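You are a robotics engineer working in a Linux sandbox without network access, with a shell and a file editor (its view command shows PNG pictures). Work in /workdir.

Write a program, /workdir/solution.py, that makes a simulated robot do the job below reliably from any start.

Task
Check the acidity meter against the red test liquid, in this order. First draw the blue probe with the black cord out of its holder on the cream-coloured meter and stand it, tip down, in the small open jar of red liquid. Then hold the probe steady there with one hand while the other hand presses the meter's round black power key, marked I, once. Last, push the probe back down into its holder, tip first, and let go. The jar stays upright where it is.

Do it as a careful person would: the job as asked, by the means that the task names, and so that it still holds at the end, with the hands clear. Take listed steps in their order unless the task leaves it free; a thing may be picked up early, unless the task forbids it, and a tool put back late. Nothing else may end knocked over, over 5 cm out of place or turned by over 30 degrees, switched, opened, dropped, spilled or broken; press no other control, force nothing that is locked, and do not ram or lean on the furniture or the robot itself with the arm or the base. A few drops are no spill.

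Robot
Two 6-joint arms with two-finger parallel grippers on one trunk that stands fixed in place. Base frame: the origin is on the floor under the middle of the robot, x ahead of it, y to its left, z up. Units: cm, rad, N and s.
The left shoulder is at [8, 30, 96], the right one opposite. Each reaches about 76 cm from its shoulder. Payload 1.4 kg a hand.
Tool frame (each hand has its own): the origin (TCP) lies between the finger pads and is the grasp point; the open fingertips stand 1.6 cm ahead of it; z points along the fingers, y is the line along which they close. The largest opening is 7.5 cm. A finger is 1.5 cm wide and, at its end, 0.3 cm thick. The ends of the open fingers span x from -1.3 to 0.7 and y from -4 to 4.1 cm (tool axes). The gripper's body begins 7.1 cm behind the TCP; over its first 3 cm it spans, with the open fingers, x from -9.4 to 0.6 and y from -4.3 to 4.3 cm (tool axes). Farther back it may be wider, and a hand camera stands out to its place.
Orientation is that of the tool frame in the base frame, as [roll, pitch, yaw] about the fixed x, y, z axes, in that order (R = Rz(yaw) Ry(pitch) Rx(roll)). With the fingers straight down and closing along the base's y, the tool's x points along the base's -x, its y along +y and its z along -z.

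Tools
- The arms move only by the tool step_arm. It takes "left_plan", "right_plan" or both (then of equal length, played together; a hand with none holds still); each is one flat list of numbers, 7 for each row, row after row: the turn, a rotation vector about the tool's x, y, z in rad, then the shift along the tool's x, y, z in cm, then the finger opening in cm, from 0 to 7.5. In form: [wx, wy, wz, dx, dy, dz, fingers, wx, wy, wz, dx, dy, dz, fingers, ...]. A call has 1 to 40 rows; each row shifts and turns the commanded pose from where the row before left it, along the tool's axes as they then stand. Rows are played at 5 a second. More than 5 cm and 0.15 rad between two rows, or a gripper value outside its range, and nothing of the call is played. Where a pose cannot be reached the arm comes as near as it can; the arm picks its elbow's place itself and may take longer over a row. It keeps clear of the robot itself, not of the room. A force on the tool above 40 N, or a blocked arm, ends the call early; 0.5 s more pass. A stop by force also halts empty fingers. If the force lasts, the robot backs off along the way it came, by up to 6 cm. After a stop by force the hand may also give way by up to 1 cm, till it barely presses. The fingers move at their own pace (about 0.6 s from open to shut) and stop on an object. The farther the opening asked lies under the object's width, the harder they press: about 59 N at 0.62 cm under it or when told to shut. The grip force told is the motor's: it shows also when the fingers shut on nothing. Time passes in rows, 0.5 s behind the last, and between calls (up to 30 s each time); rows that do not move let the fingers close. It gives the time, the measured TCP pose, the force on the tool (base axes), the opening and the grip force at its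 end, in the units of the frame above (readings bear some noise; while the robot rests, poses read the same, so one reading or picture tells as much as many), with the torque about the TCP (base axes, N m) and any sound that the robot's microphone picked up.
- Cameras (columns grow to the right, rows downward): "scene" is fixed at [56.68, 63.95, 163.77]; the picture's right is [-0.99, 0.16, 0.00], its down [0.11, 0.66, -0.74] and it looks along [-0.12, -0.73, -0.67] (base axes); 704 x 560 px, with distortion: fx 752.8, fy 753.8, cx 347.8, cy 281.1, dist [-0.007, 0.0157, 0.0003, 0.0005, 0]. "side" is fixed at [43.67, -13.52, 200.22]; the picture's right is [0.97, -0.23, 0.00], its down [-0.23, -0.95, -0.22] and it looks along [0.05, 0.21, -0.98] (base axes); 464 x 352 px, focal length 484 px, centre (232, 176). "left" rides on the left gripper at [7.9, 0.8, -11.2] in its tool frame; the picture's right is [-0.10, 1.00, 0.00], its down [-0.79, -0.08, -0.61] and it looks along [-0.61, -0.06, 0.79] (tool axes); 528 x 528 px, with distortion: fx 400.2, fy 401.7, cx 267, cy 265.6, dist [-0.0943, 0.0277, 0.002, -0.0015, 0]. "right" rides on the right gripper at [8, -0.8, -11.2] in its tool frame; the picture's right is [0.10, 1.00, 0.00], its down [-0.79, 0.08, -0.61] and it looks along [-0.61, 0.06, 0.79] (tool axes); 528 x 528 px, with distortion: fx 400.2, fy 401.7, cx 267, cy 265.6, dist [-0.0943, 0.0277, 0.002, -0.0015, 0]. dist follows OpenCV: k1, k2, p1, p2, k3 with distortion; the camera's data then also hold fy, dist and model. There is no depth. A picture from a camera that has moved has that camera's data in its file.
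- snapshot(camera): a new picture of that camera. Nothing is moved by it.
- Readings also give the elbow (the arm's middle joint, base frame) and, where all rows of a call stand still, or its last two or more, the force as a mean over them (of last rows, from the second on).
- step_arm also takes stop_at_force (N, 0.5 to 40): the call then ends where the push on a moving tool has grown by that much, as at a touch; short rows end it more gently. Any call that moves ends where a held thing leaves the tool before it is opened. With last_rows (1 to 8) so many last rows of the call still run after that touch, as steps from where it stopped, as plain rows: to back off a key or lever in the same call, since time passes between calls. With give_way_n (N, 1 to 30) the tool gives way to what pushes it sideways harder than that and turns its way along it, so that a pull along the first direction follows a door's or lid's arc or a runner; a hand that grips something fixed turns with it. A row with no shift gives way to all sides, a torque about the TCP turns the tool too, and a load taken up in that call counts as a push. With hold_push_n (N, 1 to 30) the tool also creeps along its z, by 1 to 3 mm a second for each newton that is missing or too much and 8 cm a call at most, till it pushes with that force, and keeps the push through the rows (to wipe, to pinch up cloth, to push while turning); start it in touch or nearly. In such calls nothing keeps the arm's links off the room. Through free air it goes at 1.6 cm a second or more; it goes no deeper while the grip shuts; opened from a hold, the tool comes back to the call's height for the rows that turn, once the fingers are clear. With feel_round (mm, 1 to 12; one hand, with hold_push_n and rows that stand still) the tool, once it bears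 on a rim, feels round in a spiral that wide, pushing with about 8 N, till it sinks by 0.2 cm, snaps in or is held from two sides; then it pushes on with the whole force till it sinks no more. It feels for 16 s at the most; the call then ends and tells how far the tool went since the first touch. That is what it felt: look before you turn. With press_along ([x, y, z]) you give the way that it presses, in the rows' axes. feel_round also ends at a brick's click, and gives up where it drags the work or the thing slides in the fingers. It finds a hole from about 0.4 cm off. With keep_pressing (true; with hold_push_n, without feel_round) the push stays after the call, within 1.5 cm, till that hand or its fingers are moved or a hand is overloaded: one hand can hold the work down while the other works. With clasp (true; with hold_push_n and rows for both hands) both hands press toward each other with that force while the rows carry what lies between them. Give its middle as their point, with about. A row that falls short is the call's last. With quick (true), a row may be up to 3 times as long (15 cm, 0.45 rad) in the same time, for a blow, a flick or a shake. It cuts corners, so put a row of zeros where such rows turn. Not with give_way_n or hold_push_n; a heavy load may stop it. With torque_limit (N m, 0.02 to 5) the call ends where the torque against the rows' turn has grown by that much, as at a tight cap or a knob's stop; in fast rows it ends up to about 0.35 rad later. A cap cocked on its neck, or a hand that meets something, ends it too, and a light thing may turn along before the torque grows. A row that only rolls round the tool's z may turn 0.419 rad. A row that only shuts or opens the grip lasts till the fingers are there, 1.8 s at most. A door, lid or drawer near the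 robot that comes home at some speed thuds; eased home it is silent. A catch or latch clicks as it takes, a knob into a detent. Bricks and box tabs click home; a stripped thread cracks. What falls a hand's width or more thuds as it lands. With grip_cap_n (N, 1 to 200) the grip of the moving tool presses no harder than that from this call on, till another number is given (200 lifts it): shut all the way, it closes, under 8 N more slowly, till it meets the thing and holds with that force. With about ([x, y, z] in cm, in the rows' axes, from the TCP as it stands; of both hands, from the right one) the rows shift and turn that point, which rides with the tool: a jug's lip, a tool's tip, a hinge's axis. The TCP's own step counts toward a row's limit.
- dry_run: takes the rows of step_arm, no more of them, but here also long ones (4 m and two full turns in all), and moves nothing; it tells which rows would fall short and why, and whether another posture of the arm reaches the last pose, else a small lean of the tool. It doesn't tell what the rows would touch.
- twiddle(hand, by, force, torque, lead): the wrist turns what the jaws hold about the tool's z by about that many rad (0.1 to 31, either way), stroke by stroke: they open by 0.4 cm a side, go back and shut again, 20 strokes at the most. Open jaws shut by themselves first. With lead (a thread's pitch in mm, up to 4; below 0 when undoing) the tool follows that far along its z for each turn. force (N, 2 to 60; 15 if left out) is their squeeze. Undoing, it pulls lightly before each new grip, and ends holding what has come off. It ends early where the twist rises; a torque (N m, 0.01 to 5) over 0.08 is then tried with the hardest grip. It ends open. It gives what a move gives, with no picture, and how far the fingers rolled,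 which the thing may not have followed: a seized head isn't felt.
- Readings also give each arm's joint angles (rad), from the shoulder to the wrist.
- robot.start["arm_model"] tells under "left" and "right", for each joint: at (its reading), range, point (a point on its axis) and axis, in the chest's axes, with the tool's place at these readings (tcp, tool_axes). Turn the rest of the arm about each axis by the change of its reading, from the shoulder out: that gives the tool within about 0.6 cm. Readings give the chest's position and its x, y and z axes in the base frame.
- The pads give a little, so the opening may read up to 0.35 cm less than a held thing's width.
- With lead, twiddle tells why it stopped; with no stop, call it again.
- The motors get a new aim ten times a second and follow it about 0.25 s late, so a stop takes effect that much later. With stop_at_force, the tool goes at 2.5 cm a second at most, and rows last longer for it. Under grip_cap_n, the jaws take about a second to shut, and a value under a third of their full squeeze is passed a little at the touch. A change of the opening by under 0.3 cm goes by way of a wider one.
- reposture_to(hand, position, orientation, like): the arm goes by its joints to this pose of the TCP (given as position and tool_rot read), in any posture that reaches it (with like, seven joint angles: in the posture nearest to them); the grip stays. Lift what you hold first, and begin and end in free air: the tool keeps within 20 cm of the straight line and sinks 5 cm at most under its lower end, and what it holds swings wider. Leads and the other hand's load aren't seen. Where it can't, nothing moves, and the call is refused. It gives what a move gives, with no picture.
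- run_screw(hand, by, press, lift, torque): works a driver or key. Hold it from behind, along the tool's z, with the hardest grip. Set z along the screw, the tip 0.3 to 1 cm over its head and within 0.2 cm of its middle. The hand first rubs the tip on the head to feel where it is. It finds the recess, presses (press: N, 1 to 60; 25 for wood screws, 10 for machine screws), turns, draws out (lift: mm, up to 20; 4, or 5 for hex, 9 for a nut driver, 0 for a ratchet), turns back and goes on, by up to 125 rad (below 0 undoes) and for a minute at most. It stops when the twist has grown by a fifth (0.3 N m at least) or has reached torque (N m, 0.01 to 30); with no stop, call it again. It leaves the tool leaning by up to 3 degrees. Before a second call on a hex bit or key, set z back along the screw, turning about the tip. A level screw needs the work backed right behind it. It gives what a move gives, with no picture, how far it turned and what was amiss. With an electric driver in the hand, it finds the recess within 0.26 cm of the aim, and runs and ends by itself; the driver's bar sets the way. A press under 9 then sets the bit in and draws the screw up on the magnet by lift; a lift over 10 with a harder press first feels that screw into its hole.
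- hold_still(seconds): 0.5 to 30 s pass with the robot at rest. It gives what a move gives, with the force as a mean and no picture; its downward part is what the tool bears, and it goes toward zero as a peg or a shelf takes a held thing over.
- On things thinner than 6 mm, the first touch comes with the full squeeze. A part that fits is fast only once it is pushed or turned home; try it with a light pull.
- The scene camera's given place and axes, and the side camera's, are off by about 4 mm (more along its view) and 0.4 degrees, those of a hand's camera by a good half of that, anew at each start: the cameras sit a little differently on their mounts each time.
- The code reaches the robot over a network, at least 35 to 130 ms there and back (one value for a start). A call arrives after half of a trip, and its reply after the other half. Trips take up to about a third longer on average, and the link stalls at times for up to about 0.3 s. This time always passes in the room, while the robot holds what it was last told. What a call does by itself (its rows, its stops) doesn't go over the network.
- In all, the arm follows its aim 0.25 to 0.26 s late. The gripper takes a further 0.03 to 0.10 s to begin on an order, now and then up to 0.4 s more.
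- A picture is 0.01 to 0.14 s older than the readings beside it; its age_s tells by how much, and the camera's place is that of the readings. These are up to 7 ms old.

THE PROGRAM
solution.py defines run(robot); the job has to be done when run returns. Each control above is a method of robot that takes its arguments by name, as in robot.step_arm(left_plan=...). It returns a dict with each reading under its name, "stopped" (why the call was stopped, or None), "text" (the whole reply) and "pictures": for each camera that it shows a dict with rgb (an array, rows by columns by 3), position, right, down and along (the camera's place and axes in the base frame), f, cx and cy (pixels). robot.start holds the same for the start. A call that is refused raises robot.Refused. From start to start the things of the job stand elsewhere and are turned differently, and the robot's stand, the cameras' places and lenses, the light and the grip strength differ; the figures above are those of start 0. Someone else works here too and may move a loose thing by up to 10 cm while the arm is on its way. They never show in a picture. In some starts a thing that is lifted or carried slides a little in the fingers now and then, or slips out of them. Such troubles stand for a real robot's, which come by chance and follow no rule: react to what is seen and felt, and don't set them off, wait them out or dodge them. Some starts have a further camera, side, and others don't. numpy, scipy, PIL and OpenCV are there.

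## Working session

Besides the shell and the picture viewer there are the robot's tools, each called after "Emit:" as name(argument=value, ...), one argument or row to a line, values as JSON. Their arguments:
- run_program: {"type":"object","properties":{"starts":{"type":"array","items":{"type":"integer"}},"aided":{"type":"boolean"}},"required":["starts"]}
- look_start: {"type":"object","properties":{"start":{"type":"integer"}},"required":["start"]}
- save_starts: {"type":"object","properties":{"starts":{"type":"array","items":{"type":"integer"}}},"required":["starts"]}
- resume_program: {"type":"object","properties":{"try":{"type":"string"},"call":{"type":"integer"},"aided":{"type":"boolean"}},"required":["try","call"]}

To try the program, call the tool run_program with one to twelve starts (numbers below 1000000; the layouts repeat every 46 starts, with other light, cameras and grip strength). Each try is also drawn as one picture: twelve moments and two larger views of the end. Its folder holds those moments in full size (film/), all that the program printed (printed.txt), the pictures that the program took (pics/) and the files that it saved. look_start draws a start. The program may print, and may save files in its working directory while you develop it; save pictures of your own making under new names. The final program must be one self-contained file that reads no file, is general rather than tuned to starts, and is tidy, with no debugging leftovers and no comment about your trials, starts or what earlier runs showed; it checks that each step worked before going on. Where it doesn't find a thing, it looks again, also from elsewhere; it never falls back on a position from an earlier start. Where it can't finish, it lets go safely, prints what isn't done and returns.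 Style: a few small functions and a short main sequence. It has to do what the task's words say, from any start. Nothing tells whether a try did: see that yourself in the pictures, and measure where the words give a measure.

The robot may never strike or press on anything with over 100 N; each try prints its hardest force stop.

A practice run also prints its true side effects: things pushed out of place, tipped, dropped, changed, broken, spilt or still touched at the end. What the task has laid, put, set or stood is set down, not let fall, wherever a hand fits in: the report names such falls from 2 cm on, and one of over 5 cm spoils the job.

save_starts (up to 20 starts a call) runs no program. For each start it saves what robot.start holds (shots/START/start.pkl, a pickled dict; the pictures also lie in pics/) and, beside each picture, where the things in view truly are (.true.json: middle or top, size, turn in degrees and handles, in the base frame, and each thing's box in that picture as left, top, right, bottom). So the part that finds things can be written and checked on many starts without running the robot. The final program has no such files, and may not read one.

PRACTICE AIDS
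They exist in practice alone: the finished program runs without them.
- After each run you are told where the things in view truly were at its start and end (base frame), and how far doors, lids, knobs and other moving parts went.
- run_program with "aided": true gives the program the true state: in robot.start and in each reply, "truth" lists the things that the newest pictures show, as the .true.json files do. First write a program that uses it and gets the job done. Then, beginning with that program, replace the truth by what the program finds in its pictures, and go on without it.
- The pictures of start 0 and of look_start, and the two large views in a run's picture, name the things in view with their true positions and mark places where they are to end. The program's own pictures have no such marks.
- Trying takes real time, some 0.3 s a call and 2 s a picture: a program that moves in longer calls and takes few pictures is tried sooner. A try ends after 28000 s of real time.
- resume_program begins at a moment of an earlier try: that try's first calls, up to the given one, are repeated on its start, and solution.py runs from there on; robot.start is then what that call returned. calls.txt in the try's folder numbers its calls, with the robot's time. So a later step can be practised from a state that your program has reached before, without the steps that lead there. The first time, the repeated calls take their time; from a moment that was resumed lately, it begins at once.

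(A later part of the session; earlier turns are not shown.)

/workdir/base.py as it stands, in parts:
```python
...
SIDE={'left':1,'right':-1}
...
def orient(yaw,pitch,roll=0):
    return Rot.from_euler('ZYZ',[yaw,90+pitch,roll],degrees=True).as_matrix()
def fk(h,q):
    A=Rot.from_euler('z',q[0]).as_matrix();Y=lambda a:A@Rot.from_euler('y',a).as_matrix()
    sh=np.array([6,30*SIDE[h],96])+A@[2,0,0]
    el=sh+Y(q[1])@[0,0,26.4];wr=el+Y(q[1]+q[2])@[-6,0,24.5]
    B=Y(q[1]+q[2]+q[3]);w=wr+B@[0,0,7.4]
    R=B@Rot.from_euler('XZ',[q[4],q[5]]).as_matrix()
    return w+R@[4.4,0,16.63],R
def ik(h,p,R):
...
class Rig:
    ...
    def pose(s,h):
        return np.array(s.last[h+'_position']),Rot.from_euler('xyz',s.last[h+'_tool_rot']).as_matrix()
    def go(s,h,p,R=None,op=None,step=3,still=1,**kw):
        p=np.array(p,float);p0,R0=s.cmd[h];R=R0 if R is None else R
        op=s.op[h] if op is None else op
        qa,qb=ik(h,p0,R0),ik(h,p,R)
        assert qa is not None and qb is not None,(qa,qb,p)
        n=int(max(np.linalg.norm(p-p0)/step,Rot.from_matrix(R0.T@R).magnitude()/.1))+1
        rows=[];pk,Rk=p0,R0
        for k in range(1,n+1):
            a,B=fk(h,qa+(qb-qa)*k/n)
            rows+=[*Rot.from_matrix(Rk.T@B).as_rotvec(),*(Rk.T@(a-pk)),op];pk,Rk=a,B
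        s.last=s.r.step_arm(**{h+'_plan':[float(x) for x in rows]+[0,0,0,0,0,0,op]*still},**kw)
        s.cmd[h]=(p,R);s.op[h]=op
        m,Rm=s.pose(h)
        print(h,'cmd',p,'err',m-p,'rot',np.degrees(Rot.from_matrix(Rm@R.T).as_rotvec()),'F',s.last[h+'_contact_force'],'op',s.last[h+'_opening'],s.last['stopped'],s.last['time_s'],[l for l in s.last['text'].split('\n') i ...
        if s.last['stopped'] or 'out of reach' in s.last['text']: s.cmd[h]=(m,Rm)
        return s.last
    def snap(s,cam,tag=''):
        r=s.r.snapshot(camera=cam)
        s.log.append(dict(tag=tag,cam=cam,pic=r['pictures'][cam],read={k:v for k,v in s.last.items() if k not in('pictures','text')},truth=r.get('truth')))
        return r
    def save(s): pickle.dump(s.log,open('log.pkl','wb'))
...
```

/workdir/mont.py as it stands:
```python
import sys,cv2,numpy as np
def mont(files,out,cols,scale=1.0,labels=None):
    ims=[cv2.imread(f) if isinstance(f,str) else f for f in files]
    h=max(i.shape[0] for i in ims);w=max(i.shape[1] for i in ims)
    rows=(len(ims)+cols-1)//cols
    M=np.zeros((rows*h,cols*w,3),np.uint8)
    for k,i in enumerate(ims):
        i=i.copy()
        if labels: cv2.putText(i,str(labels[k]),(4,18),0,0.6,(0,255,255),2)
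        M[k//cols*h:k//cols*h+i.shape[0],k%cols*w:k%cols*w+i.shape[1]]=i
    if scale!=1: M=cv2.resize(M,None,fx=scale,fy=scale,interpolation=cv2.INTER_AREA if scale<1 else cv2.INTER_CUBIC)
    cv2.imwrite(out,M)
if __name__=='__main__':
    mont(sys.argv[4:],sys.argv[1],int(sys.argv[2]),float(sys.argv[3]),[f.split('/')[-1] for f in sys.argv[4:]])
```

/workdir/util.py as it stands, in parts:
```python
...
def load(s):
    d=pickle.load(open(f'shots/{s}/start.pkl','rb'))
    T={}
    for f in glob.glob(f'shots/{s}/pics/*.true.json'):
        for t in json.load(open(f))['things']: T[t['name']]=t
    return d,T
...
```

View /workdir/m.png

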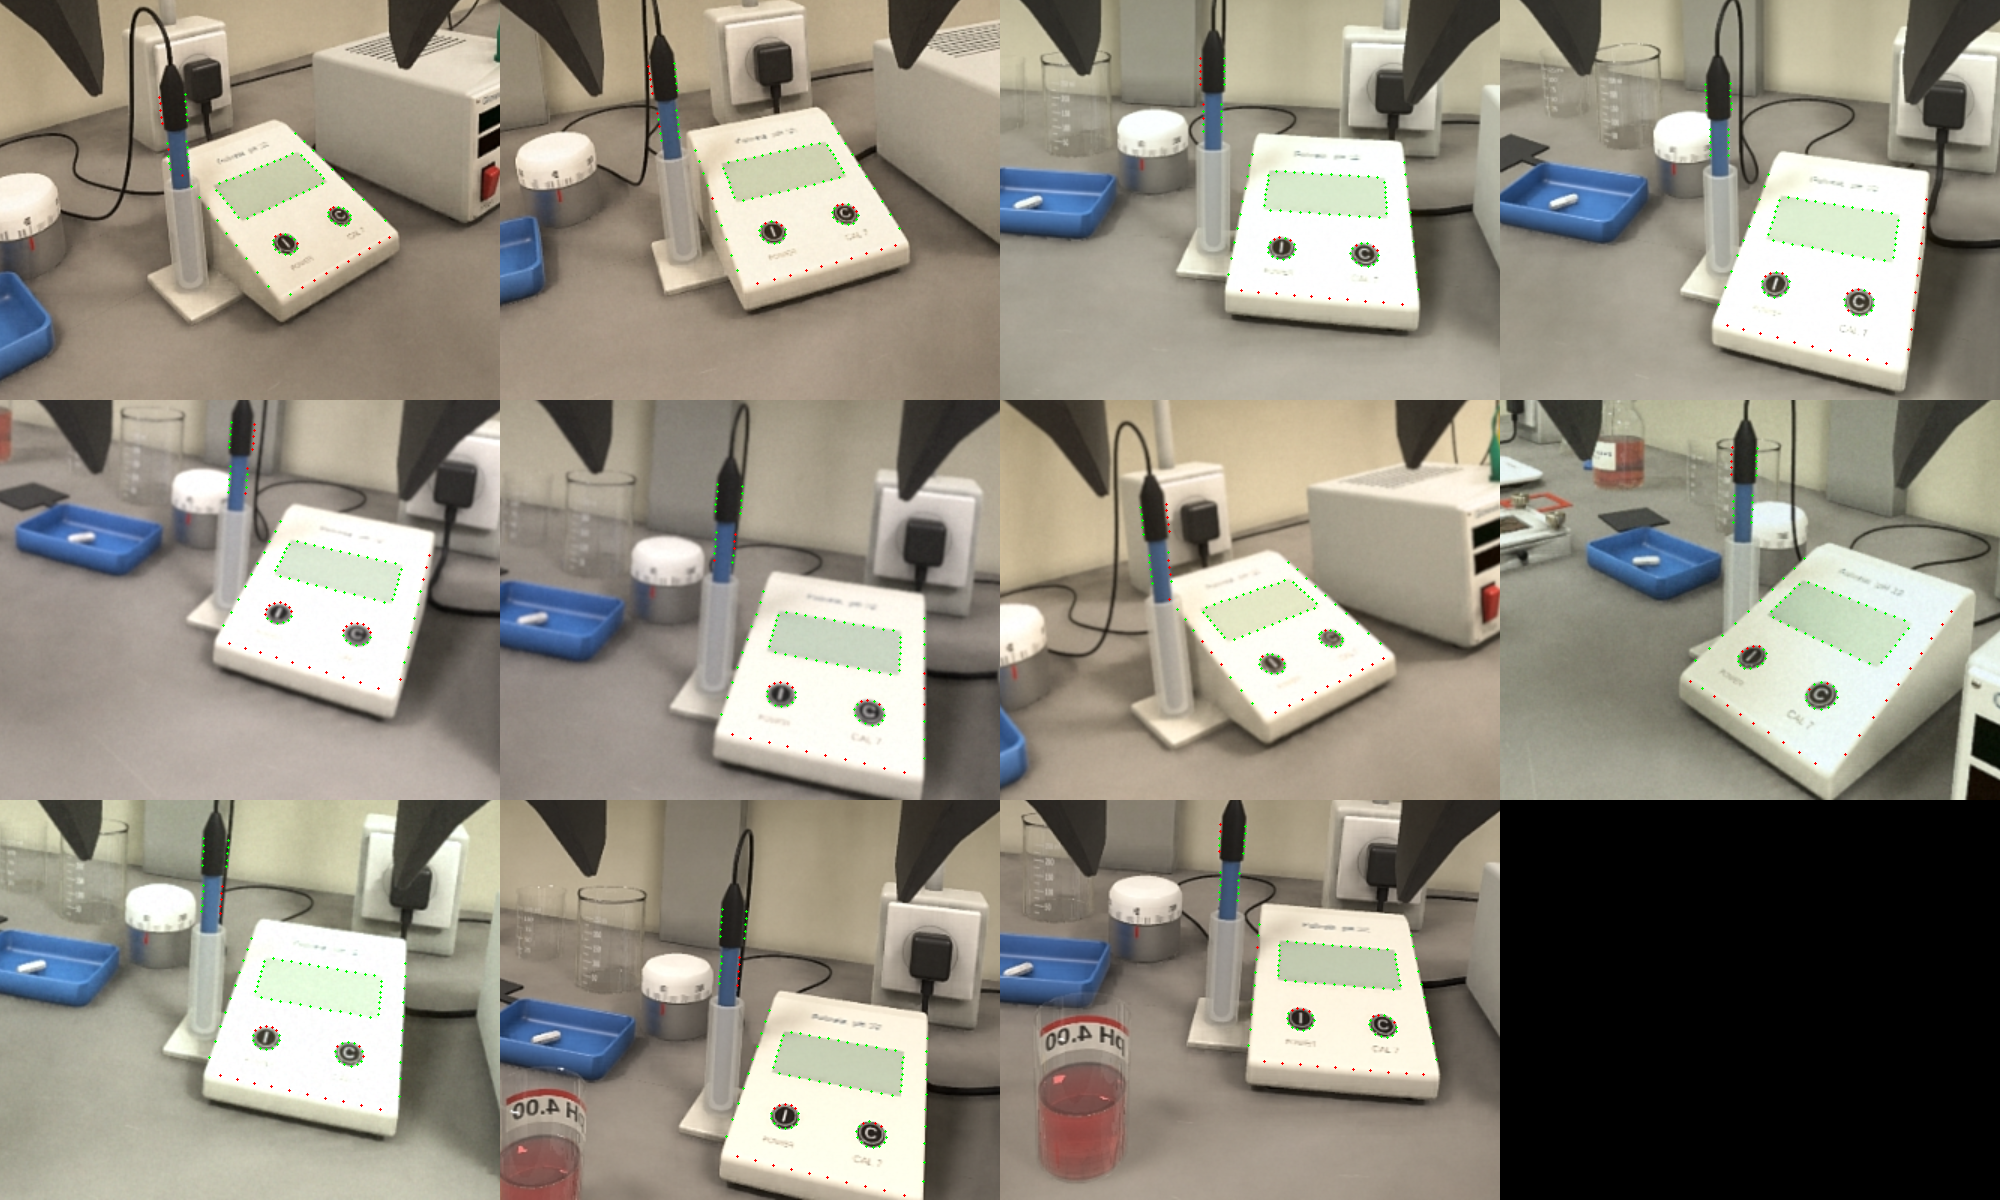

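```bash
cd /workdir; cat > vis.py <<'E'
import cv2, numpy as np
from scipy.spatial.transform import Rotation as Rot
from scipy.optimize import least_squares
from scipy.ndimage import map_coordinates
UP=np.array([0,0,1.]);Y=np.array([0,1.,0])
M=dict(slope=.38,kx=-4.03,kz=3.45,kr=.78,d0=2.96,d1=6.5,dw=3.97,dh=0.,r=.45,xf=-7.,xb=7.,yl=-2.1,yr=-13.1,zb=.3,zt=7.,fh=0.,cr=.76,sr=.56)
def unit(v): return v/np.linalg.norm(v,axis=-1,keepdims=True)
class View:
    def __init__(s,pic):
        s.rgb=pic['rgb'].astype('f4');s.p=np.array(pic['position'],float)
        s.R=Rot.from_matrix(np.column_stack([pic[k] for k in('right','down','along')])).as_matrix()
        s.f=np.array([pic['f'],pic.get('fy',pic['f'])]);s.c=np.array([pic['cx'],pic['cy']]);s.dist=np.array(pic.get('dist',np.zeros(5)),float)
        s.grey=np.log(s.rgb.mean(2)+20)
    def project(s,P,p=None,R=None):
        Q=(np.asarray(P,float)-(s.p if p is None else p))@(s.R if R is None else R)
        x,y=np.moveaxis(np.clip(Q[...,:2]/np.maximum(Q[...,2:],1e-3),-1.5,1.5),-1,0)
        k1,k2,p1,p2,_=s.dist;r=x*x+y*y;g=1+k1*r+k2*r*r
        return s.c+s.f*np.stack([x*g+2*p1*x*y+p2*(r+2*x*x),y*g+p1*(r+2*y*y)+2*p2*x*y],-1)
def sample(img,uv,cval=0):
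    return map_coordinates(img,[uv[...,1],uv[...,0]],order=1,cval=cval)
def meter_edges(eye,probe=False,M=M,hull=None):
    out=[];FU=np.array([np.cos(M['slope']),0,np.sin(M['slope'])]);FN=np.cross(FU,Y);K=np.array([M['kx'],-5.1,M['kz']])
    face=lambda a,b:K-a*Y+b*FU+M['dh']*FN
    def line(a,b,dark,n,g):
        for t in (np.arange(n)+.5)/n: out.append((a+(b-a)*t,unit(b-a),dark,g))
    c=[face(2.5-M['dw'],M['d0']),face(2.5+M['dw'],M['d0']),face(2.5+M['dw'],M['d1']),face(2.5-M['dw'],M['d1'])]
    for k in range(4): line(c[k-1],c[k],unit(c[(k+1)%4]-c[k]),12 if k%2 else 6,k)
    for k,a in enumerate((0,5)):
        for t in np.arange(14)*2*np.pi/14:
            d=np.cos(t)*Y+np.sin(t)*FU
            out.append((K-a*Y+M['kr']*d,np.cross(FN,d),-d,4+k))
    r=M['r'];B=K+(M['fh']-r)*FN;xf=M['xf']+r;xb=M['xb']-r;zb=M['zb']+r;zt=M['zt']-r;tn=np.tan(M['slope'])
    V=np.array([[x,y,z] for x,z in((xf,zb),(xf,B[2]+(xf-B[0])*tn),(B[0]+(zt-B[2])/tn,zt),(xb,zt),(xb,zb)) for y in(M['yl']-r,M['yr']+r)])
    w=unit(V.mean(0)-eye);s=unit(np.cross(UP,w))
    if hull is None: hull=cv2.convexHull(((V-eye)@np.c_[s,np.cross(w,s)]/((V-eye)@w)[:,None]).astype('f4')*1000,returnPoints=False).ravel()
    V0=np.array([[x,y,z] for x,z in((-6.5,.7),(-6.5,2),(4.8,6.5),(6.5,6.5),(6.5,.7)) for y in(-2.5,-12.7)])
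    for i,j in zip(hull,np.roll(hull,1)):
        a,b=V[i],V[j];n=unit(np.cross(b-a,a-eye));n*=np.sign(n@(a-V.mean(0)))
        line(a+r*n,b+r*n,n,int(np.linalg.norm(V0[i]-V0[j]))+1,100+10*min(i,j)+max(i,j))
    s=unit(np.cross(UP,eye))
    if probe:
        for k,sg in enumerate((-1,1)):
            line(sg*M['cr']*s+12.2*UP,sg*M['cr']*s+14.4*UP,-sg*s,5,9+k);line(sg*M['sr']*s+9*UP,sg*M['sr']*s+11.3*UP,-sg*s,5,11+k)
    return [np.array(x) for x in zip(*out)]+[hull]
def normals(view,P,T,D):
    uv=view.project(P);t=unit(view.project(P+.05*T)-uv);n=np.stack([-t[...,1],t[...,0]],-1)
    return uv,n*np.sign((n*(view.project(P+.05*D)-uv)).sum(-1,keepdims=True))
def gradient(img,blur,soft=.03):
    g=cv2.GaussianBlur(img,(0,0),blur);G=np.dstack([cv2.Sobel(g,-1,1,0),cv2.Sobel(g,-1,0,1)])/8
    return G/(np.linalg.norm(G,axis=2,keepdims=True)+soft/blur)
def register(view,O,probe=False,reach=60,dbg=None,M=M):
    eye=view.p-O;P,T,D,grp,hull=meter_edges(eye,probe,M);P=P+O
    G=np.pad(gradient(view.grey,1.8),((300,300),(300,300),(0,0)));p0,R0=view.p.copy(),view.R.copy()
    axis=unit(P.mean(0)-p0);best=(-1,)
    for roll in np.radians(np.arange(-8,8.1,2)):
        view.R=Rot.from_rotvec(axis*roll).as_matrix()@R0;uv,n=normals(view,P,T,D);S=0
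        for (u,v),m in zip(np.clip(uv.round().astype(int)+300,reach,G.shape[0]-reach-1),n):
            S=S-G[v-reach:v+reach+1,u-reach:u+reach+1]@m.astype('f4')
        j,i=np.unravel_index(S.argmax(),S.shape)
        if S.max()/len(P)>best[0]: best=(S.max()/len(P),view.R,uv+[i-reach,j-reach])
    view.R=R0
    def moved(x): return p0+x[3:],Rot.from_rotvec(x[:3]).as_matrix()@R0
    prior=np.array([10,10,10,1,1,1])*1.
    x=least_squares(lambda x:np.r_[(view.project(P,*moved(x))-best[2]).ravel()*.1,x*prior*3],np.zeros(6)).x
    img=cv2.GaussianBlur(view.rgb.mean(2),(0,0),.7)
    for w in(5,4,3,3):
        view.p,view.R=moved(x);uv,n=normals(view,P,T,D);o=np.arange(-w,w+.1,.25)
        Q=uv[:,None]+o[:,None]*n[:,None];a,b=sample(img,Q-.7*n[:,None],np.nan),sample(img,Q+.7*n[:,None],np.nan);e=np.nan_to_num(a-b)
        k=(e*np.exp(-.5*(o/w/1.5)**2)).argmax(1);ok=(e.max(1)>4)&(k>0)&(k<len(o)-1)
        ww=np.maximum(e-.6*e[np.arange(len(k)),k][:,None],0)*(abs(o-o[k,None])<1.6)
        tgt=uv+((ww@o)/(ww.sum(1)+1e-9))[:,None]*n;wt=ok*1.
        x=least_squares(lambda x:np.r_[wt*((view.project(P,*moved(x))-tgt)*n).sum(1),x*prior*.3],x,loss='cauchy',f_scale=.6).x
    view.p,view.R=moved(x);res=((tgt-view.project(P))*n).sum(1)
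    if dbg is not None: dbg.update(P=P,grp=grp,res=res,ok=ok,x=x,coarse=best[0],n=n,scale=np.linalg.norm(P-view.p,axis=1)/view.f[0],tgt=tgt,hull=hull,eye=eye)
    return (ok&(abs(res)<1)).mean()
E
cat > cal2.py <<'E'
from vis import *;from base import *;from mont import mont
import glob
L=[]
for f in sorted(glob.glob('runs/00[56]*/log.pkl')):
  for l in pickle.load(open(f,'rb')):
    if l['cam'] in SIDE:
        l['O']=l['tag'][0] if l['tag'] else np.array([68.5,-2.4,90]);l['f']=f;L.append(l)
keys=list(M)
for it in range(4):
    H=np.zeros((len(keys),)*2);g=np.zeros(len(keys));sc=[];RES={}
    for l in L:
        v=View(l['pic']);d={};s=register(v,l['O'],True,dbg=d);sc.append(s);l['d']=d;l['v']=v
        if s<.55: continue
        f=lambda m,x:((v.project(meter_edges(d['eye'],True,m,d['hull'])[0]+l['O'],v.p+x[3:],Rot.from_rotvec(x[:3]).as_matrix()@v.R)-d['tgt'])*d['n']).sum(1)
        r=f(M,np.zeros(6));w=d['ok']/np.sqrt(1+(r/(1. if it<2 else .5))**2)
        A=np.array([(f({**M,k:M[k]+1e-4},np.zeros(6))-r)/1e-4 for k in keys]).T*w[:,None]
        B=np.array([(f(M,e*1e-5)-r)/1e-5 for e in np.eye(6)]).T*w[:,None]
        Pj=np.eye(len(r))-B@np.linalg.pinv(B);H+=A.T@Pj@A;g+=A.T@Pj@(r*w)
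        for k in set(d['grp']):
            m=(d['grp']==k)&d['ok']
            if m.sum()>1: RES.setdefault(k,[]).append(np.median((d['res']*d['scale'])[m]))
    reg=np.array([1e7 if k in('kx','kz') else 1e5 if k in ('slope',) else 300 for k in keys])
    for k,dx in zip(keys,-np.linalg.solve(H+np.diag(reg),g)): M[k]+=dx
    print(np.mean(sc).round(2),{k:round(float(x),3) for k,x in M.items()})
print({int(g):(len(r),float(np.median(r).round(2)),float(np.std(r).round(2))) for g,r in sorted(RES.items())})
pickle.dump((M,[dict(f=l['f'],cam=l['cam'],read=l['read'],p0=l['pic']['position'],x=l['d']['x'],d=l['d'],sc=s,pic={**l['pic'],'rgb':np.zeros((2,2,3))}) for l,s in zip(L,sc)]),open('cal.pkl','wb'))
E
time python3 cal2.py
```

```text
0.86 {'slope': 0.378, 'kx': -4.03, 'kz': 3.45, 'kr': 0.79, 'd0': 2.973, 'd1': 6.544, 'dw': 3.984, 'dh': 0.018, 'r': 0.337, 'xf': -6.989, 'xb': 6.871, 'yl': -2.088, 'yr': -13.127, 'zb': 0.558, 'zt': 6.951, 'fh': -0.026, 'cr': 0.752, 'sr': 0.566}
0.93 {'slope': 0.377, 'kx': -4.03, 'kz': 3.45, 'kr': 0.791, 'd0': 2.967, 'd1': 6.537, 'dw': 3.985, 'dh': 0.029, 'r': 0.221, 'xf': -6.97, 'xb': 6.845, 'yl': -2.101, 'yr': -13.117, 'zb': 0.621, 'zt': 6.903, 'fh': -0.065, 'cr': 0.75, 'sr': 0.566}
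0.93 {'slope': 0.376, 'kx': -4.03, 'kz': 3.45, 'kr': 0.791, 'd0': 2.964, 'd1': 6.534, 'dw': 3.985, 'dh': 0.031, 'r': 0.167, 'xf': -6.955, 'xb': 6.836, 'yl': -2.109, 'yr': -13.109, 'zb': 0.639, 'zt': 6.882, 'fh': -0.085, 'cr': 0.749, 'sr': 0.566}
0.93 {'slope': 0.376, 'kx': -4.03, 'kz': 3.45, 'kr': 0.791, 'd0': 2.963, 'd1': 6.532, 'dw': 3.985, 'dh': 0.032, 'r': 0.132, 'xf': -6.945, 'xb': 6.83, 'yl': -2.115, 'yr': -13.104, 'zb': 0.651, 'zt': 6.87, 'fh': -0.098, 'cr': 0.749, 'sr': 0.566}
{0: (58, -0.0, 0.01), 1: (58, -0.0, 0.01), 2: (58, -0.0, 0.02), 3: (58, -0.0, 0.02), 4: (58, -0.0, 0.02), 5: (57, -0.0, 0.01), 9: (57, 0.0, 0.03), 10: (57, -0.01, 0.06), 11: (58, -0.01, 0.01), 12: (56, 0.01, 0.06), 101: (56, 0.0, 0.01), 102: (35, -0.01, 0.01), 108: (22, 0.0, 0.01), 113: (32, -0.0, 0.01), 119: (23, -0.01, 0.01), 124: (36, -0.01, 0.01), 135: (35, 0.0, 0.01), 146: (36, 0.04, 0.02), 157: (35, 0.03, 0.03), 167: (58, -0.0, 0.01), 168: (21, 0.04, 0.12), 179: (23, 0.01, 0.01)}
real	0m22.554s
user	0m22.309s
sys	0m0.283s
```

```bash
cd /workdir; sed -i "s/^M=dict.*/M=dict(slope=.376,kx=-4.03,kz=3.45,kr=.79,d0=2.96,d1=6.53,dw=3.985,dh=0.03,r=0.,xf=-6.9,xb=6.8,yl=-2.15,yr=-13.07,zb=.68,zt=6.84,fh=-.14,cr=.75,sr=.566)/" vis.py; sed -i "s/k in('kx','kz')/k in('kx','kz','r')/; s/for it in range(4)/for it in range(3)/" cal2.py; python3 cal2.py | tail -2 | cut -c1-330
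cat > cal3.py <<'E'
from vis import *;from base import *
M2,L=pickle.load(open('cal.pkl','rb'))
G={}
for l in L: G.setdefault((l['f'],l['cam']),[]).append(l)
for (f,h),ls in G.items():
    if len(ls)<4 or '005' in f: continue
    D=[]
    for l in ls:
        tcp=np.array(l['read'][h+'_position']);Rr=Rot.from_euler('xyz',l['read'][h+'_tool_rot']).as_matrix();R=Rot.from_rotvec(l['x'][:3]).as_matrix()
        D.append((ik(h,tcp,Rr),l['p0']+l['x'][3:]+R@(tcp-l['p0']),R@Rr))
    def res(x,mode):
        r=[]
        for q,p,R in D:
            a,B=fk(h,q+x[:6]*(mode>0))
            if mode==0: a=a+x[6:9];B=Rot.from_rotvec(x[9:12]).as_matrix()@B
            if mode==2: a=a+B@x[6:9];B=B@Rot.from_rotvec(x[9:12]).as_matrix()
            r+=[*(a-p),*(Rot.from_matrix(B@R.T).as_rotvec()*20)]
        return np.r_[r,x[:6]*2,x[6:9]*(.5 if mode else .01),x[9:]*(15 if mode else .01)]
    for mode in(0,1,2):
        s=least_squares(res,np.zeros(12),args=(mode,));r=s.fun[:-12].reshape(-1,6)
        print(f[9:16],h[0],mode,'pos',r[:,:3].std(0),'rot',np.degrees(r[:,3:].std(0)/20),'off',np.degrees(s.x[:6]).round(1),s.x[6:9].round(1),np.degrees(s.x[9:]).round(1))
E
python3 cal3.py
```

```text
0.93 {'slope': 0.376, 'kx': -4.03, 'kz': 3.45, 'kr': 0.791, 'd0': 2.961, 'd1': 6.53, 'dw': 3.983, 'dh': 0.032, 'r': 0.0, 'xf': -6.909, 'xb': 6.793, 'yl': -2.14, 'yr': -13.085, 'zb': 0.695, 'zt': 6.837, 'fh': -0.149, 'cr': 0.749, 'sr': 0.565}
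{0: (58, -0.0, 0.01), 1: (58, -0.0, 0.01), 2: (58, -0.0, 0.02), 3: (58, -0.0, 0.02), 4: (58, -0.0, 0.02), 5: (57, -0.01, 0.01), 9: (58, 0.0, 0.03), 10: (57, -0.01, 0.06), 11: (58, -0.0, 0.01), 12: (56, 0.0, 0.06), 101: (56, 0.0, 0.01), 102: (35, -0.01, 0.02), 108: (22, 0.0, 0.01), 113: (32, -0.01, 0.01), 119: (23, -0.0, 0.01), 1
start0/ l 0 pos [0.06 0.06 0.07] rot [0.16 0.24 0.11] off [0. 0. 0. 0. 0. 0.] [-0.4  0.4 -0.1] [0.5 1.2 1. ]
start0/ l 1 pos [0.1  0.1  0.07] rot [0.12 0.17 0.11] off [ 0.  -0.2 -0.1  1.5 -0.5 -0.9] [0. 0. 0.] [0. 0. 0.]
start0/ l 2 pos [0.06 0.07 0.07] rot [0.13 0.16 0.11] off [ 0.1 -0.1  0.3  0.9 -0.3 -0.8] [ 0.   0.  -0.3] [-0.2  0.2 -0. ]
start0/ r 0 pos [0.15 0.17 0.07] rot [0.16 0.45 0.27] off [0. 0. 0. 0. 0. 0.] [ 0.2 -0.1 -0.3] [ 3.   3.1 -2.8]
start0/ r 1 pos [0.12 0.19 0.14] rot [0.14 0.21 0.08] off [-1.3  2.  -3.   2.6 -2.1  3.7] [0. 0. 0.] [0. 0. 0.]
start0/ r 2 pos [0.03 0.06 0.05] rot [0.1  0.17 0.08] off [-1.1  0.3 -0.1  1.5 -1.7  3.8] [-0.5  0.   0.3] [-0.2  0.3  0.1]
start3/ r 0 pos [0.04 0.09 0.06] rot [0.08 0.2  0.1 ] off [0. 0. 0. 0. 0. 0.] [-0.6  0.1  0.7] [-0.3 -1.   1.3]
start3/ r 1 pos [0.03 0.15 0.07] rot [0.07 0.12 0.1 ] off [ 0.3 -2.4  2.8 -1.2 -0.3 -1.1] [0. 0. 0.] [0. 0. 0.]
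start3/ r 2 pos [0.03 0.08 0.05] rot [0.07 0.12 0.09] off [ 0.1 -1.2  0.8 -0.6 -0.6 -1.2] [ 0.2  0.1 -0.3] [ 0.1  0.  -0.1]
start31 l 0 pos [0.21 0.2  0.08] rot [0.17 0.05 0.12] off [0. 0. 0. 0. 0. 0.] [-0.5 -0.3  0.8] [-0.1 -2.3  1.5]
start31 l 1 pos [0.18 0.25 0.06] rot [0.2  0.18 0.14] off [-1.4 -2.4  3.2 -2.5 -3.  -1. ] [0. 0. 0.] [0. 0. 0.]
start31 l 2 pos [0.1  0.13 0.05] rot [0.16 0.09 0.13] off [-1.2 -0.4  0.1 -1.6 -2.4 -0.9] [ 0.3 -0.1 -0.5] [-0.4  0.   0. ]
start31 r 0 pos [0.16 0.23 0.54] rot [0.52 0.83 0.15] off [0. 0. 0. 0. 0. 0.] [-0.  -0.4 -0.8] [-0.4  3.2 -0.5]
start31 r 1 pos [0.12 0.21 0.43] rot [0.37 0.82 0.14] off [-0.6  3.1 -4.1  4.3 -0.3  0.1] [0. 0. 0.] [0. 0. 0.]
start31 r 2 pos [0.12 0.09 0.43] rot [0.35 0.82 0.14] off [-0.4  2.8 -4.5  4.9 -0.2  0.2] [-0.  -0.2  0.4] [0.1 0.1 0.1]
start4/ r 0 pos [0.09 0.27 0.35] rot [0.44 0.79 0.16] off [0. 0. 0. 0. 0. 0.] [-0.5  0.   1.3] [ 0.4 -3.1  0.9]
start4/ r 1 pos [0.12 0.35 0.33] rot [0.23 0.64 0.13] off [ 0.  -3.7  4.2 -3.4 -0.5 -0.9] [0. 0. 0.] [0. 0. 0.]
start4/ r 2 pos [0.06 0.08 0.32] rot [0.19 0.64 0.13] off [-0.  -1.9  1.7 -2.6 -0.8 -0.9] [ 0.4  0.1 -0.6] [ 0.3 -0.2 -0. ]
```

```bash
cd /workdir; python3 - <<'E'
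s=open('base.py').read()
s=s.replace("        print(h,'cmd'","        LOG(h,'cmd'").replace("SIDE={","_f=open('log.txt','w') if __name__!='base' else None\ndef LOG(*a): print(*a,file=_f,flush=True)\nSIDE={",1)
s=s.replace("s.last['stopped'],s.last['time_s']","'dq',np.degrees(ik(h,m,Rm)-qb).round(1) if ik(h,m,Rm) is not None else None,s.last['stopped'],s.last['time_s']")
open('base.py','w').write(s)
E
cat > exp.py <<'E'
class Cal:
    def __init__(s,g,O): s.g=g;s.O=O;s.E={h:(np.zeros(3),np.eye(3)) for h in SIDE}
    def look(s,h,probe=True):
        r=s.g.snap(h);v=View(r['pictures'][h]);p0=v.p.copy();d={};sc=register(v,s.O,probe,dbg=d)
        R=Rot.from_rotvec(d['x'][:3]).as_matrix();tcp=s.g.pose(h)[0]
        s.E[h]=(v.p+R@(tcp-p0)-tcp,R);LOG('cal',h,sc,s.E[h][0],np.degrees(d['x'][:3]))
    def go(s,h,p,R,fix=0,**kw):
        dp,E=s.E[h];p=np.array(p)-dp;R=E.T@R
        s.g.go(h,p,R,**kw);c=p.copy()
        for _ in range(fix):
            e=p-s.g.pose(h)[0]
            if abs(e).max()<.12: break
            c=c+e;s.g.go(h,c,R,still=2)
def truth(g,tag):
    r=g.snap('scene',tag);T={t['name']:t for t in r['truth']}
    LOG(tag,[(n,T[n]['centre'],T[n]['tilt']) for n in('meter probe','red buffer jar') if n in T])
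def run(robot):
    g=Rig(robot)
    T={t['name']:t for t in robot.start['truth']}
    O=np.array(T['meter probe']['centre'])*[1,1,0]+[0,0,90];J=np.array(T['red buffer jar']['centre'])*[1,1,0]+[0,0,90];c=Cal(g,O)
    LOG(robot.dry_run(right_plan=[0,0,0,0,0,1,7.5])['text'])
    for h in SIDE: g.go(h,[30,30*SIDE[h],116],orient(0,55))
    g.go('right',O+[-18,-8,20],orient(23,45),still=3);c.look('right')
    g.go('left',O+[-12,18,18],orient(-58,35),still=3);c.look('left')
    R=orient(24,12);z=R[:,2]*[1,1,0];G=O+[0,0,13.3]
    c.go('right',G-z*7,R,op=4,fix=3);g.snap('right');g.snap('left')
    c.go('right',G-z*.3,R,fix=3,step=1);g.snap('right');g.snap('left');truth(g,'at')
    c.go('right',G-z*.3,R,op=0,still=5,grip_cap_n=30);g.snap('right');g.snap('left');truth(g,'shut')
    for dz in(2,5,9.5):
        c.go('right',G-z*.3+UP*dz,R,step=.7);truth(g,'lift');g.snap('left')
    g.snap('right')
    c.go('left',O+[-16,22,24],orient(-55,30),still=3);g.snap('left')
    c.go('left',[38,30,112],orient(-60,45),still=3)
    R=orient(45,12);z=R[:,2]*[1,1,0];G=J+[0,0,22]
    c.go('right',G-z*.3,R,fix=3);truth(g,'over');g.snap('left');g.snap('right')
    c.go('right',G-z*.3-UP*7.5,R,step=.7);truth(g,'in');g.snap('left')
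    for k in range(8):
        c.go('right',G-z*.3-UP*(8+.4*k),R,still=2)
    truth(g,'down');g.snap('left');g.snap('right');g.snap('side')
    c.go('right',G-z*.3-UP*9.5,R,op=4,still=10);truth(g,'free');g.snap('left')
    c.go('right',G-z*7-UP*9,R,still=10);truth(g,'free');g.snap('left')
    g.save()
E
cat base.py vis.py exp.py > solution.py; python3 -c "
from base import *
O=np.array([68.5,-2.4,90])
for a in [('right',O+[-18,-8,20],orient(23,45)),('left',O+[-12,18,18],orient(-58,35)),('left',O+[-16,22,24],orient(-55,30)),('left',np.array([38,30,112]),orient(-60,45)),('right',O+[0,0,22.8],orient(24,12))]: print(ik(*a))"
```

```text
[0.42 0.36 1.07 0.93 0.01 0.01]
[-0.11  0.57  0.9   0.95  0.7   0.63]
[-0.01  0.36  1.01  0.98  0.78  0.61]
None
[ 0.41  0.87  0.57  0.34 -0.   -0.  ]
```

Emit:
run_program(
  starts=[12],
  aided=true,
)

```text
start 12: the program crashed; ended at 30 s after 32 calls; force stops 0; side effects: probe is still touched; picture: runs/007_start12/film.png
truly, at the start (base frame, cm): meter probe middle [68.5, -2.4, 98.5], turned -90.0 degrees; red buffer jar middle [48.4, 2.9, 93.7], turned -48.0 degrees; meter power key middle [64.5, -7.5, 93.4], slid to -0.0 (shut 0.0, open 0.2); probe holder top [68.5, -2.4, 90.9], turned -90.0 degrees; tube clamp lever middle [37.4, -58.5, 101.0], turned to -0.0 degrees (shut 0.0, open 70.0); pump inlet tube middle [36.5, -57.2, 93.3]; yellow screw cap middle [47.0, 40.0, 97.1], turned -90.0 degrees; red screw cap middle [42.0, 19.0, 90.7], turned -90.0 degrees; tube connector middle [34.7, -57.9, 90.7], turned -52.0 degrees; yellow buffer jar middle [47.0, 40.0, 93.7], turned -90.0 degrees; pump direction switch middle [41.3, -59.5, 103.9], turned to 0.0 degrees (shut -25.0, open 25.0); pump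 track shoe middle [38.4, -64.5, 99.5], slid to -0.0 (shut 0.0, open 0.6); pump rotor middle [38.7, -64.4, 96.2], turned to 0.0 degrees (shut 0.0, open 360.0); white screw cap middle [45.0, 50.0, 97.1], turned -90.0 degrees; sample jar middle [45.0, 50.0, 93.7], turned -90.0 degrees; feed tube middle [32.4, -72.0, 94.7]
truly, at the end (base frame, cm): meter probe middle [68.2, -2.4, 107.4], turned -90.0 degrees; red buffer jar middle [48.4, 2.9, 93.7], turned -48.0 degrees; meter power key middle [64.5, -7.5, 93.4], slid to -0.0 (shut 0.0, open 0.2); probe holder top [68.5, -2.4, 90.9], turned -90.0 degrees; acidity meter middle [68.5, -8.0, 94.0], turned -90.0 degrees; thumb nut middle [59.5, 22.0, 93.3], turned -90.0 degrees; calibration key middle [64.5, -12.5, 93.4], slid to -0.0 (shut 0.0, open 0.2); dial middle [80.0, 5.5, 94.8], turned to 0.0 degrees (shut 0.0, open 355.0); probe cord middle [85.3, -1.8, 96.9]; thumb nut middle [59.5, 30.0, 93.3], turned -90.0 degrees; stained titanium electrode middle [61.6, 26.0, 92.2], turned -90.0 degrees; cell window frame middle [63.5, 26.0, 92.4], turned -90.0 degrees; red screw cap middle [42.0, 19.0, 90.7], turned -90.0 degrees; thumb nut middle [67.5, 22.0, 93.3], turned -90.0 degrees; kitchen timer middle [80.0, 5.5, 91.7], turned -90.0 degrees; spare cell block middle [63.5, 26.0, 91.9], turned -90.0 degrees
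truly, parts that move: meter power key slides from 0 (shut) to 2 (open) mm: -0 at the start, -0 to -0 on the way, -0 at the end; tube clamp lever turns from 0 (shut) to 70 (open) degrees: -0 at the start, -0 to -0 on the way, -0 at the end; pump direction switch turns from -25 (shut) to 25 (open) degrees: 0 at the start, 0 to 0 on the way, 0 at the end; pump track shoe slides from 0 (shut) to 6 (open) mm: -0 at the start, -0 to -0 on the way, -0 at the end; pump rotor turns from 0 (shut) to 360 (open) degrees: 0 at the start, 0 to 0 on the way, 0 at the end; counter zero key slides from 0 (shut) to 2 (open) mm: -0 at the start, -0 to -0 on the way, -0 at the end; calibration key slides from 0 (shut) to 2 (open) mm: -0 at the start, -0 to -0 on the way, -0 at the end; supply power switch turns from -12 (shut) to 12 (open) degrees: -12 at the start, -12 to -12 on the way, -12 at the end
Traceback (most recent call last):
  File "solution.py", line 167, in run
    c.go('left',[38,30,112],orient(-60,45),still=3)
    ~~~~^^^^^^^^^^^^^^^^^^^^^^^^^^^^^^^^^^^^^^^^^^^
  File "solution.py", line 143, in go
    s.g.go(h,p,R,**kw);c=p.copy()
    ~~~~~~^^^^^^^^^^^^
  File "solution.py", line 38, in go
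    assert qa is not None and qb is not None,(qa,qb,p)
           ^^^^^^^^^^^^^^^^^^^^^^^^^^^^^^^^^
AssertionError: (array([0.01, 0.43, 0.93, 1.05, 0.83, 0.62]), None, array([ 38.15,  30.12, 111.54]))
```

```bash
cd /workdir; cut -c1-200 runs/007_start12/log.txt; ls runs/007_start12/pics/*.png | xargs -n1 basename | tr '\n' ' '; sed -i "s/c.go('left',\[38,30,112\],orient(-60,45),still=3)/c.go('left',[42,17,108],orient(-65,38),still=3)/" exp.py; python3 -c "
from base import *
print(ik('left',np.array([42,17,108]),orient(-65,38)))"; cat base.py vis.py exp.py > solution.py
```

```text
every row is in reach
left cmd [ 30.  30. 116.] err [-0.07 -0.06 -0.33] rot [-0.07  0.91 -0.09] F [0.6, -0.5, 0.4] op 7.5 dq [-0.1  0.2  0.4  0.3  0.1 -0.1] None 2.4 []
right cmd [ 30. -30. 116.] err [ 0.   -0.1  -0.29] rot [-0.02  0.91  0.02] F [-0.8, -1.2, -1.7] op 7.5 dq [-0.3  0.4  0.1  0.4 -0.2 -0.3] None 4.8 []
right cmd [ 50.5 -10.4 110. ] err [-0.04 -0.15  0.15] rot [ 0.07 -0.01  0.07] F [1.0, 0.6, 1.4] op 7.5 dq [-0.2 -0.1 -0.1  0.3 -0.2 -0.2] None 8.0 []
cal right 0.916083916083916 [-0.62 -0.18  0.18] [ 1.94  0.47 -1.87]
left cmd [ 56.5  15.6 108. ] err [-0.42  0.29  0.02] rot [0.2  0.94 0.85] F [-4.6, 0.3, -3.5] op 7.5 dq [ 0.2 -0.8  0.7  0.6 -0.5 -0.6] None 11.7 []
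cal left 0.916083916083916 [-0.15 -0.12  0.46] [ 1.85 -2.71  1.51]
right cmd [ 62.87  -5.01 103.12] err [-0.13  0.17  0.8 ] rot [ 0.5  -0.43 -0.02] F [3.7, 1.0, 3.3] op 4.0 dq [ 0.2 -0.6 -0.3  0.4  0.2  0.3] None 14.0 []
right cmd [ 63.    -5.17 102.33] err [-0.09  0.14  0.78] rot [ 0.47 -0.31 -0.2 ] F [0.1, 1.1, 2.6] op 4.0 dq [ 0.2 -0.6 -0.5  0.6  0.3  0.4] None 15.2 []
right cmd [ 68.86  -2.34 103.12] err [-0.12 -0.03  0.61] rot [ 0.57 -0.52 -0.08] F [-9.4, -3.9, -1.7] op 4.0 dq [-0.  -0.7  0.6 -0.5  0.   0.3] None 17.7 []
right cmd [ 68.97  -2.31 102.52] err [-0.18 -0.03  0.65] rot [ 0.4  -0.15 -0.09] F [-3.3, -1.6, 1.0] op 4.0 dq [ 0.  -0.8  0.2  0.3  0.   0.3] None 19.0 []
at [('meter probe', [68.5, -2.4, 98.5], 0), ('red buffer jar', [48.4, 2.9, 93.7], 0)]
right cmd [ 68.86  -2.34 103.12] err [-0.02  0.04  0.46] rot [ 0.29 -0.29  0.05] F [-1.4, -0.7, 0.5] op 1.46 dq [ 0.  -0.2 -0.3  0.1 -0.1  0.1] None 21.2 []
shut [('meter probe', [68.4, -2.2, 98.5], 0), ('red buffer jar', [48.4, 2.9, 93.7], 0)]
right cmd [ 68.86  -2.34 105.12] err [-0.02 -0.01 -0.46] rot [-0.19  0.21 -0.05] F [-4.7, -2.5, -2.8] op 1.43 dq [ 0.   0.1  0.7 -0.5  0.1 -0.1] None 23.1 []
lift [('meter probe', [68.4, -2.3, 99.6], 1), ('red buffer jar', [48.4, 2.9, 93.7], 0)]
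right cmd [ 68.86  -2.34 108.12] err [-0.05 -0.08  0.05] rot [-0.08 -0.06 -0.05] F [-6.0, -2.4, -2.9] op 1.43 dq [-0.  -0.3  0.4 -0.1  0.  -0.1] None 25.2 []
lift [('meter probe', [68.3, -2.3, 103.1], 0), ('red buffer jar', [48.4, 2.9, 93.7], 0)]
right cmd [ 68.86  -2.34 112.62] err [-0.08 -0.07 -0.09] rot [-0.22  0.26 -0.05] F [-0.2, 0.0, -0.9] op 1.43 dq [-0.  -0.2  0.4  0.2  0.1 -0.1] None 27.8 []
lift [('meter probe', [68.2, -2.4, 107.4], 1), ('red buffer jar', [48.4, 2.9, 93.7], 0)]
left cmd [ 52.65  19.72 113.54] err [ 0.2  -0.09 -0.42] rot [0.37 0.21 0.06] F [5.2, 0.2, 3.7] op 7.5 dq [-0.2  0.3  0.3 -0.4 -0.5  0. ] None 30.1 []
000_left.png 000_right.png 000_scene.png 000_side.png 006_right.png 008_left.png 012_right.png 013_left.png 016_right.png 018_left.png 019_scene.png 021_right.png 022_left.png 023_scene.png 025_scene.png 026_left.png 028_scene.png 029_left.png 031_scene.png 032_left.png 033_right.png 035_left.png [-0.11  0.04  1.55  0.96  0.74  0.79]
```

Emit:
run_program(
  starts=[12],
  aided=true,
)

```text
start 12: the program ran to its end; ended at 63 s after 63 calls; force stops 0; side effects: none; picture: runs/008_start12/film.png
truly, at the start (base frame, cm): meter probe middle [68.5, -2.4, 98.5], turned -90.0 degrees; red buffer jar middle [48.4, 2.9, 93.7], turned -48.0 degrees; meter power key middle [64.5, -7.5, 93.4], slid to -0.0 (shut 0.0, open 0.2); probe holder top [68.5, -2.4, 90.9], turned -90.0 degrees; tube clamp lever middle [37.4, -58.5, 101.0], turned to -0.0 degrees (shut 0.0, open 70.0); pump inlet tube middle [36.5, -57.2, 93.3]; yellow screw cap middle [47.0, 40.0, 97.1], turned -90.0 degrees; red screw cap middle [42.0, 19.0, 90.7], turned -90.0 degrees; tube connector middle [34.7, -57.9, 90.7], turned -52.0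 degrees; yellow buffer jar middle [47.0, 40.0, 93.7], turned -90.0 degrees; pump direction switch middle [41.3, -59.5, 103.9], turned to 0.0 degrees (shut -25.0, open 25.0); pump track shoe middle [38.4, -64.5, 99.5], slid to -0.0 (shut 0.0, open 0.6); pump rotor middle [38.7, -64.4, 96.2], turned to 0.0 degrees (shut 0.0, open 360.0); white screw cap middle [45.0, 50.0, 97.1], turned -90.0 degrees; sample jar middle [45.0, 50.0, 93.7], turned -90.0 degrees; feed tube middle [32.4, -72.0, 94.7]
truly, at the end (base frame, cm): meter probe middle [49.6, 3.5, 97.6], turned -88.0 degrees; red buffer jar middle [48.4, 2.9, 93.7], turned -48.0 degrees; meter power key middle [64.5, -7.5, 93.4], slid to -0.0 (shut 0.0, open 0.2); probe holder top [68.5, -2.4, 90.9], turned -90.0 degrees; red screw cap middle [42.0, 19.0, 90.7], turned -90.0 degrees; thumb nut middle [59.5, 22.0, 93.3], turned -90.0 degrees; calibration key middle [64.5, -12.5, 93.4], slid to -0.0 (shut 0.0, open 0.2); yellow screw cap middle [47.0, 40.0, 97.1], turned -90.0 degrees; thumb nut middle [59.5, 30.0, 93.3], turned -90.0 degrees; yellow buffer jar middle [47.0, 40.0, 93.7], turned -90.0 degrees; stained titanium electrode middle [61.6, 26.0, 92.2], turned -90.0 degrees; cell window frame middle [63.5, 26.0, 92.4], turned -90.0 degrees; spare cell block middle [63.5, 26.0, 91.9], turned -90.0 degrees; supply power switch middle [59.8, -23.8, 93.5], turned to -12.0 degrees (shut -12.0, open 12.0); acidity meter middle [68.5, -8.0, 94.0], turned -90.0 degrees; thumb nut middle [67.5, 22.0, 93.3], turned -90.0 degrees
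truly, parts that move: meter power key slides from 0 (shut) to 2 (open) mm: -0 at the start, -0 to -0 on the way, -0 at the end; tube clamp lever turns from 0 (shut) to 70 (open) degrees: -0 at the start, -0 to -0 on the way, -0 at the end; pump direction switch turns from -25 (shut) to 25 (open) degrees: 0 at the start, 0 to 0 on the way, 0 at the end; pump track shoe slides from 0 (shut) to 6 (open) mm: -0 at the start, -0 to -0 on the way, -0 at the end; pump rotor turns from 0 (shut) to 360 (open) degrees: 0 at the start, 0 to 0 on the way, 0 at the end; counter zero key slides from 0 (shut) to 2 (open) mm: -0 at the start, -0 to -0 on the way, -0 at the end; calibration key slides from 0 (shut) to 2 (open) mm: -0 at the start, -0 to -0 on the way, -0 at the end; supply power switch turns from -12 (shut) to 12 (open) degrees: -12 at the start, -12 to -12 on the way, -12 at the end
```

```bash
cd /workdir; D=$(ls -d runs/*_start12 | tail -1); tail -n +19 $D/log.txt | cut -c1-170; python3 -c "
from mont import *;import pickle
L=pickle.load(open('$D/log.pkl','rb'))
print([(i,l['cam']) for i,l in enumerate(L)])
H=[l['pic']['rgb'][::-1,::-1,::-1].copy() for l in L if l['cam'] in('left','right')]
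print(len(H))
I=[6,7,10,11,12,13,16,17,18,19]
mont([H[i][130:] for i in I if i<len(H)],'m.png',4,1,I)"
```

```text
right cmd [ 68.86  -2.31 108.11] err [-0.08 -0.   -0.4 ] rot [-0.37  0.16 -0.16] F [-5.1, -2.6, -1.9] op 1.46 dq [ 0.1 -0.2  1.  -0.5  0.3 -0.2] None 27.9 []
lift [('meter probe', [68.5, -2.2, 103.2], 2), ('red buffer jar', [48.4, 2.9, 93.7], 0)]
right cmd [ 68.86  -2.31 112.61] err [-0.09 -0.08 -0.2 ] rot [-0.37  0.16 -0.16] F [-5.2, -2.1, -2.3] op 1.46 dq [ 0.  -0.8  1.7 -0.6  0.3 -0.2] None 30.5 []
lift [('meter probe', [68.4, -2.2, 107.9], 2), ('red buffer jar', [48.4, 2.9, 93.7], 0)]
left cmd [ 52.65  19.7  113.52] err [ 0.38 -0.09 -0.43] rot [0.54 0.37 0.31] F [2.4, 0.4, 0.2] op 7.5 dq [-0.3  0.9 -0.6 -0.  -0.8 -0.2] None 32.7 []
left cmd [ 42.15  17.1  107.52] err [ 0.15  0.02 -0.12] rot [-0.56  0.47  0.48] F [2.6, 0.4, 2.0] op 7.5 dq [ 0.2  0.3  0.2 -0.5  0.4 -0.7] None 35.1 []
right cmd [ 48.82   2.9  111.81] err [ 0.22 -0.16 -0.9 ] rot [-0.64  1.3  -0.49] F [3.3, 2.1, 0.6] op 1.46 dq [-0.2  0.7 -0.   0.7  0.2  0.3] None 37.3 []
right cmd [ 48.6    3.07 112.71] err [ 0.18 -0.12 -1.57] rot [-0.89  1.63 -0.22] F [1.0, -0.4, -3.0] op 1.46 dq [-0.2  0.9  1.  -0.  -0.1  0.2] None 38.6 []
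right cmd [ 48.63   3.02 113.39] err [ 0.23 -0.04 -1.32] rot [-0.65  1.28 -0.15] F [1.1, 0.3, -2.8] op 1.46 dq [-0.2  0.8  0.8 -0.2 -0.1  0.2] None 39.8 []
right cmd [ 48.59   2.94 113.13] err [ 0.2   0.03 -0.87] rot [-0.55  1.13 -0.14] F [2.8, -0.2, 0.8] op 1.46 dq [-0.1  0.8 -0.1  0.4 -0.   0.2] None 41.0 []
over [('meter probe', [48.3, 3.0, 107.8], 4), ('red buffer jar', [48.4, 2.9, 93.7], 0)]
right cmd [ 48.82   2.9  104.31] err [-0.12 -0.07  0.26] rot [-0.08  0.44 -0.22] F [0.1, -0.1, 1.0] op 1.46 dq [ 0.1 -0.4 -0.4  1.2  0.2  0.2] None 44.9 []
in [('meter probe', [48.3, 3.0, 100.2], 3), ('red buffer jar', [48.4, 2.9, 93.7], 0)]
right cmd [ 48.82   2.9  103.81] err [-0.12 -0.07  0.23] rot [-0.08  0.44 -0.34] F [-0.5, 0.0, 1.3] op 1.46 dq [ 0.1 -0.4 -0.3  1.1  0.4  0.3] None 46.5 []
right cmd [ 48.82   2.9  103.41] err [-0.1  -0.05  0.33] rot [-0.    0.35 -0.33] F [-0.6, 0.6, 2.2] op 1.46 dq [ 0.1 -0.5 -0.4  1.1  0.4  0.3] None 47.7 []
right cmd [ 48.82   2.9  103.01] err [-0.09 -0.03  0.26] rot [-0.08  0.44 -0.22] F [-0.5, 0.0, 1.7] op 1.46 dq [ 0.1 -0.4 -0.5  1.2  0.3  0.3] None 49.0 []
right cmd [ 48.82   2.9  102.61] err [-0.1  -0.07  0.25] rot [-0.09  0.42 -0.33] F [0.0, 0.1, 1.9] op 1.46 dq [ 0.1 -0.5 -0.4  1.2  0.4  0.3] None 50.2 []
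right cmd [ 48.82   2.9  102.21] err [-0.1  -0.07  0.23] rot [-0.09  0.42 -0.33] F [-0.4, 0.4, 1.7] op 1.46 dq [ 0.1 -0.4 -0.3  1.1  0.4  0.3] None 51.5 []
right cmd [ 48.82   2.9  101.81] err [-0.07 -0.01  0.31] rot [-0.02  0.33 -0.22] F [0.0, 0.6, 1.9] op 1.46 dq [ 0.1 -0.4 -0.5  1.1  0.3  0.2] None 52.7 []
right cmd [ 48.82   2.9  101.41] err [ 0.04 -0.    0.69] rot [ 0.39 -0.28 -0.3 ] F [-0.5, -0.1, 2.5] op 1.46 dq [ 0.  -0.6 -0.5  0.6  0.3  0.2] None 54.0 []
right cmd [ 48.82   2.9  101.01] err [0.1  0.03 1.08] rot [ 0.78 -0.82 -0.22] F [-1.6, -0.7, 2.6] op 1.46 dq [-0.  -0.8 -0.6  0.2  0.2  0.2] None 55.2 []
down [('meter probe', [48.5, 3.2, 97.9], 1), ('red buffer jar', [48.4, 2.9, 93.7], 0)]
right cmd [ 48.82   2.9  102.31] err [-0.13 -0.09 -0.78] rot [-0.38  0.7  -0.23] F [-1.0, 0.1, -2.9] op 3.95 dq [ 0.1  0.3  0.8 -0.3  0.3  0.1] None 58.7 []
free [('meter probe', [49.6, 3.5, 97.6], 20), ('red buffer jar', [48.4, 2.9, 93.7], 0)]
right cmd [ 44.18  -1.73 102.81] err [ 0.12  0.24 -0.09] rot [ 0.16  0.37 -0.23] F [2.3, 3.0, 0.0] op 3.95 dq [ 0.3  0.6 -0.5  0.   0.4  0.5] None 62.2 []
free [('meter probe', [49.6, 3.5, 97.6], 20), ('red buffer jar', [48.4, 2.9, 93.7], 0)]
[(0, 'right'), (1, 'left'), (2, 'right'), (3, 'left'), (4, 'right'), (5, 'left'), (6, 'scene'), (7, 'right'), (8, 'left'), (9, 'scene'), (10, 'scene'), (11, 'left'), (12, 'scene'), (13, 'left'), (14, 'scene'), (15, 'left'), (16, 'right'), (17, 'left'), (18, 'scene'), (19, 'left'), (20, 'right'), (21, 'scene'), (22, 'left'), (23, 'scene'), (24, 'left'), (25, 'right'), (26, 'side'), (27, 'scene'), (28, 'left'), (29, 'scene'), (30, 'left')]
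20
```

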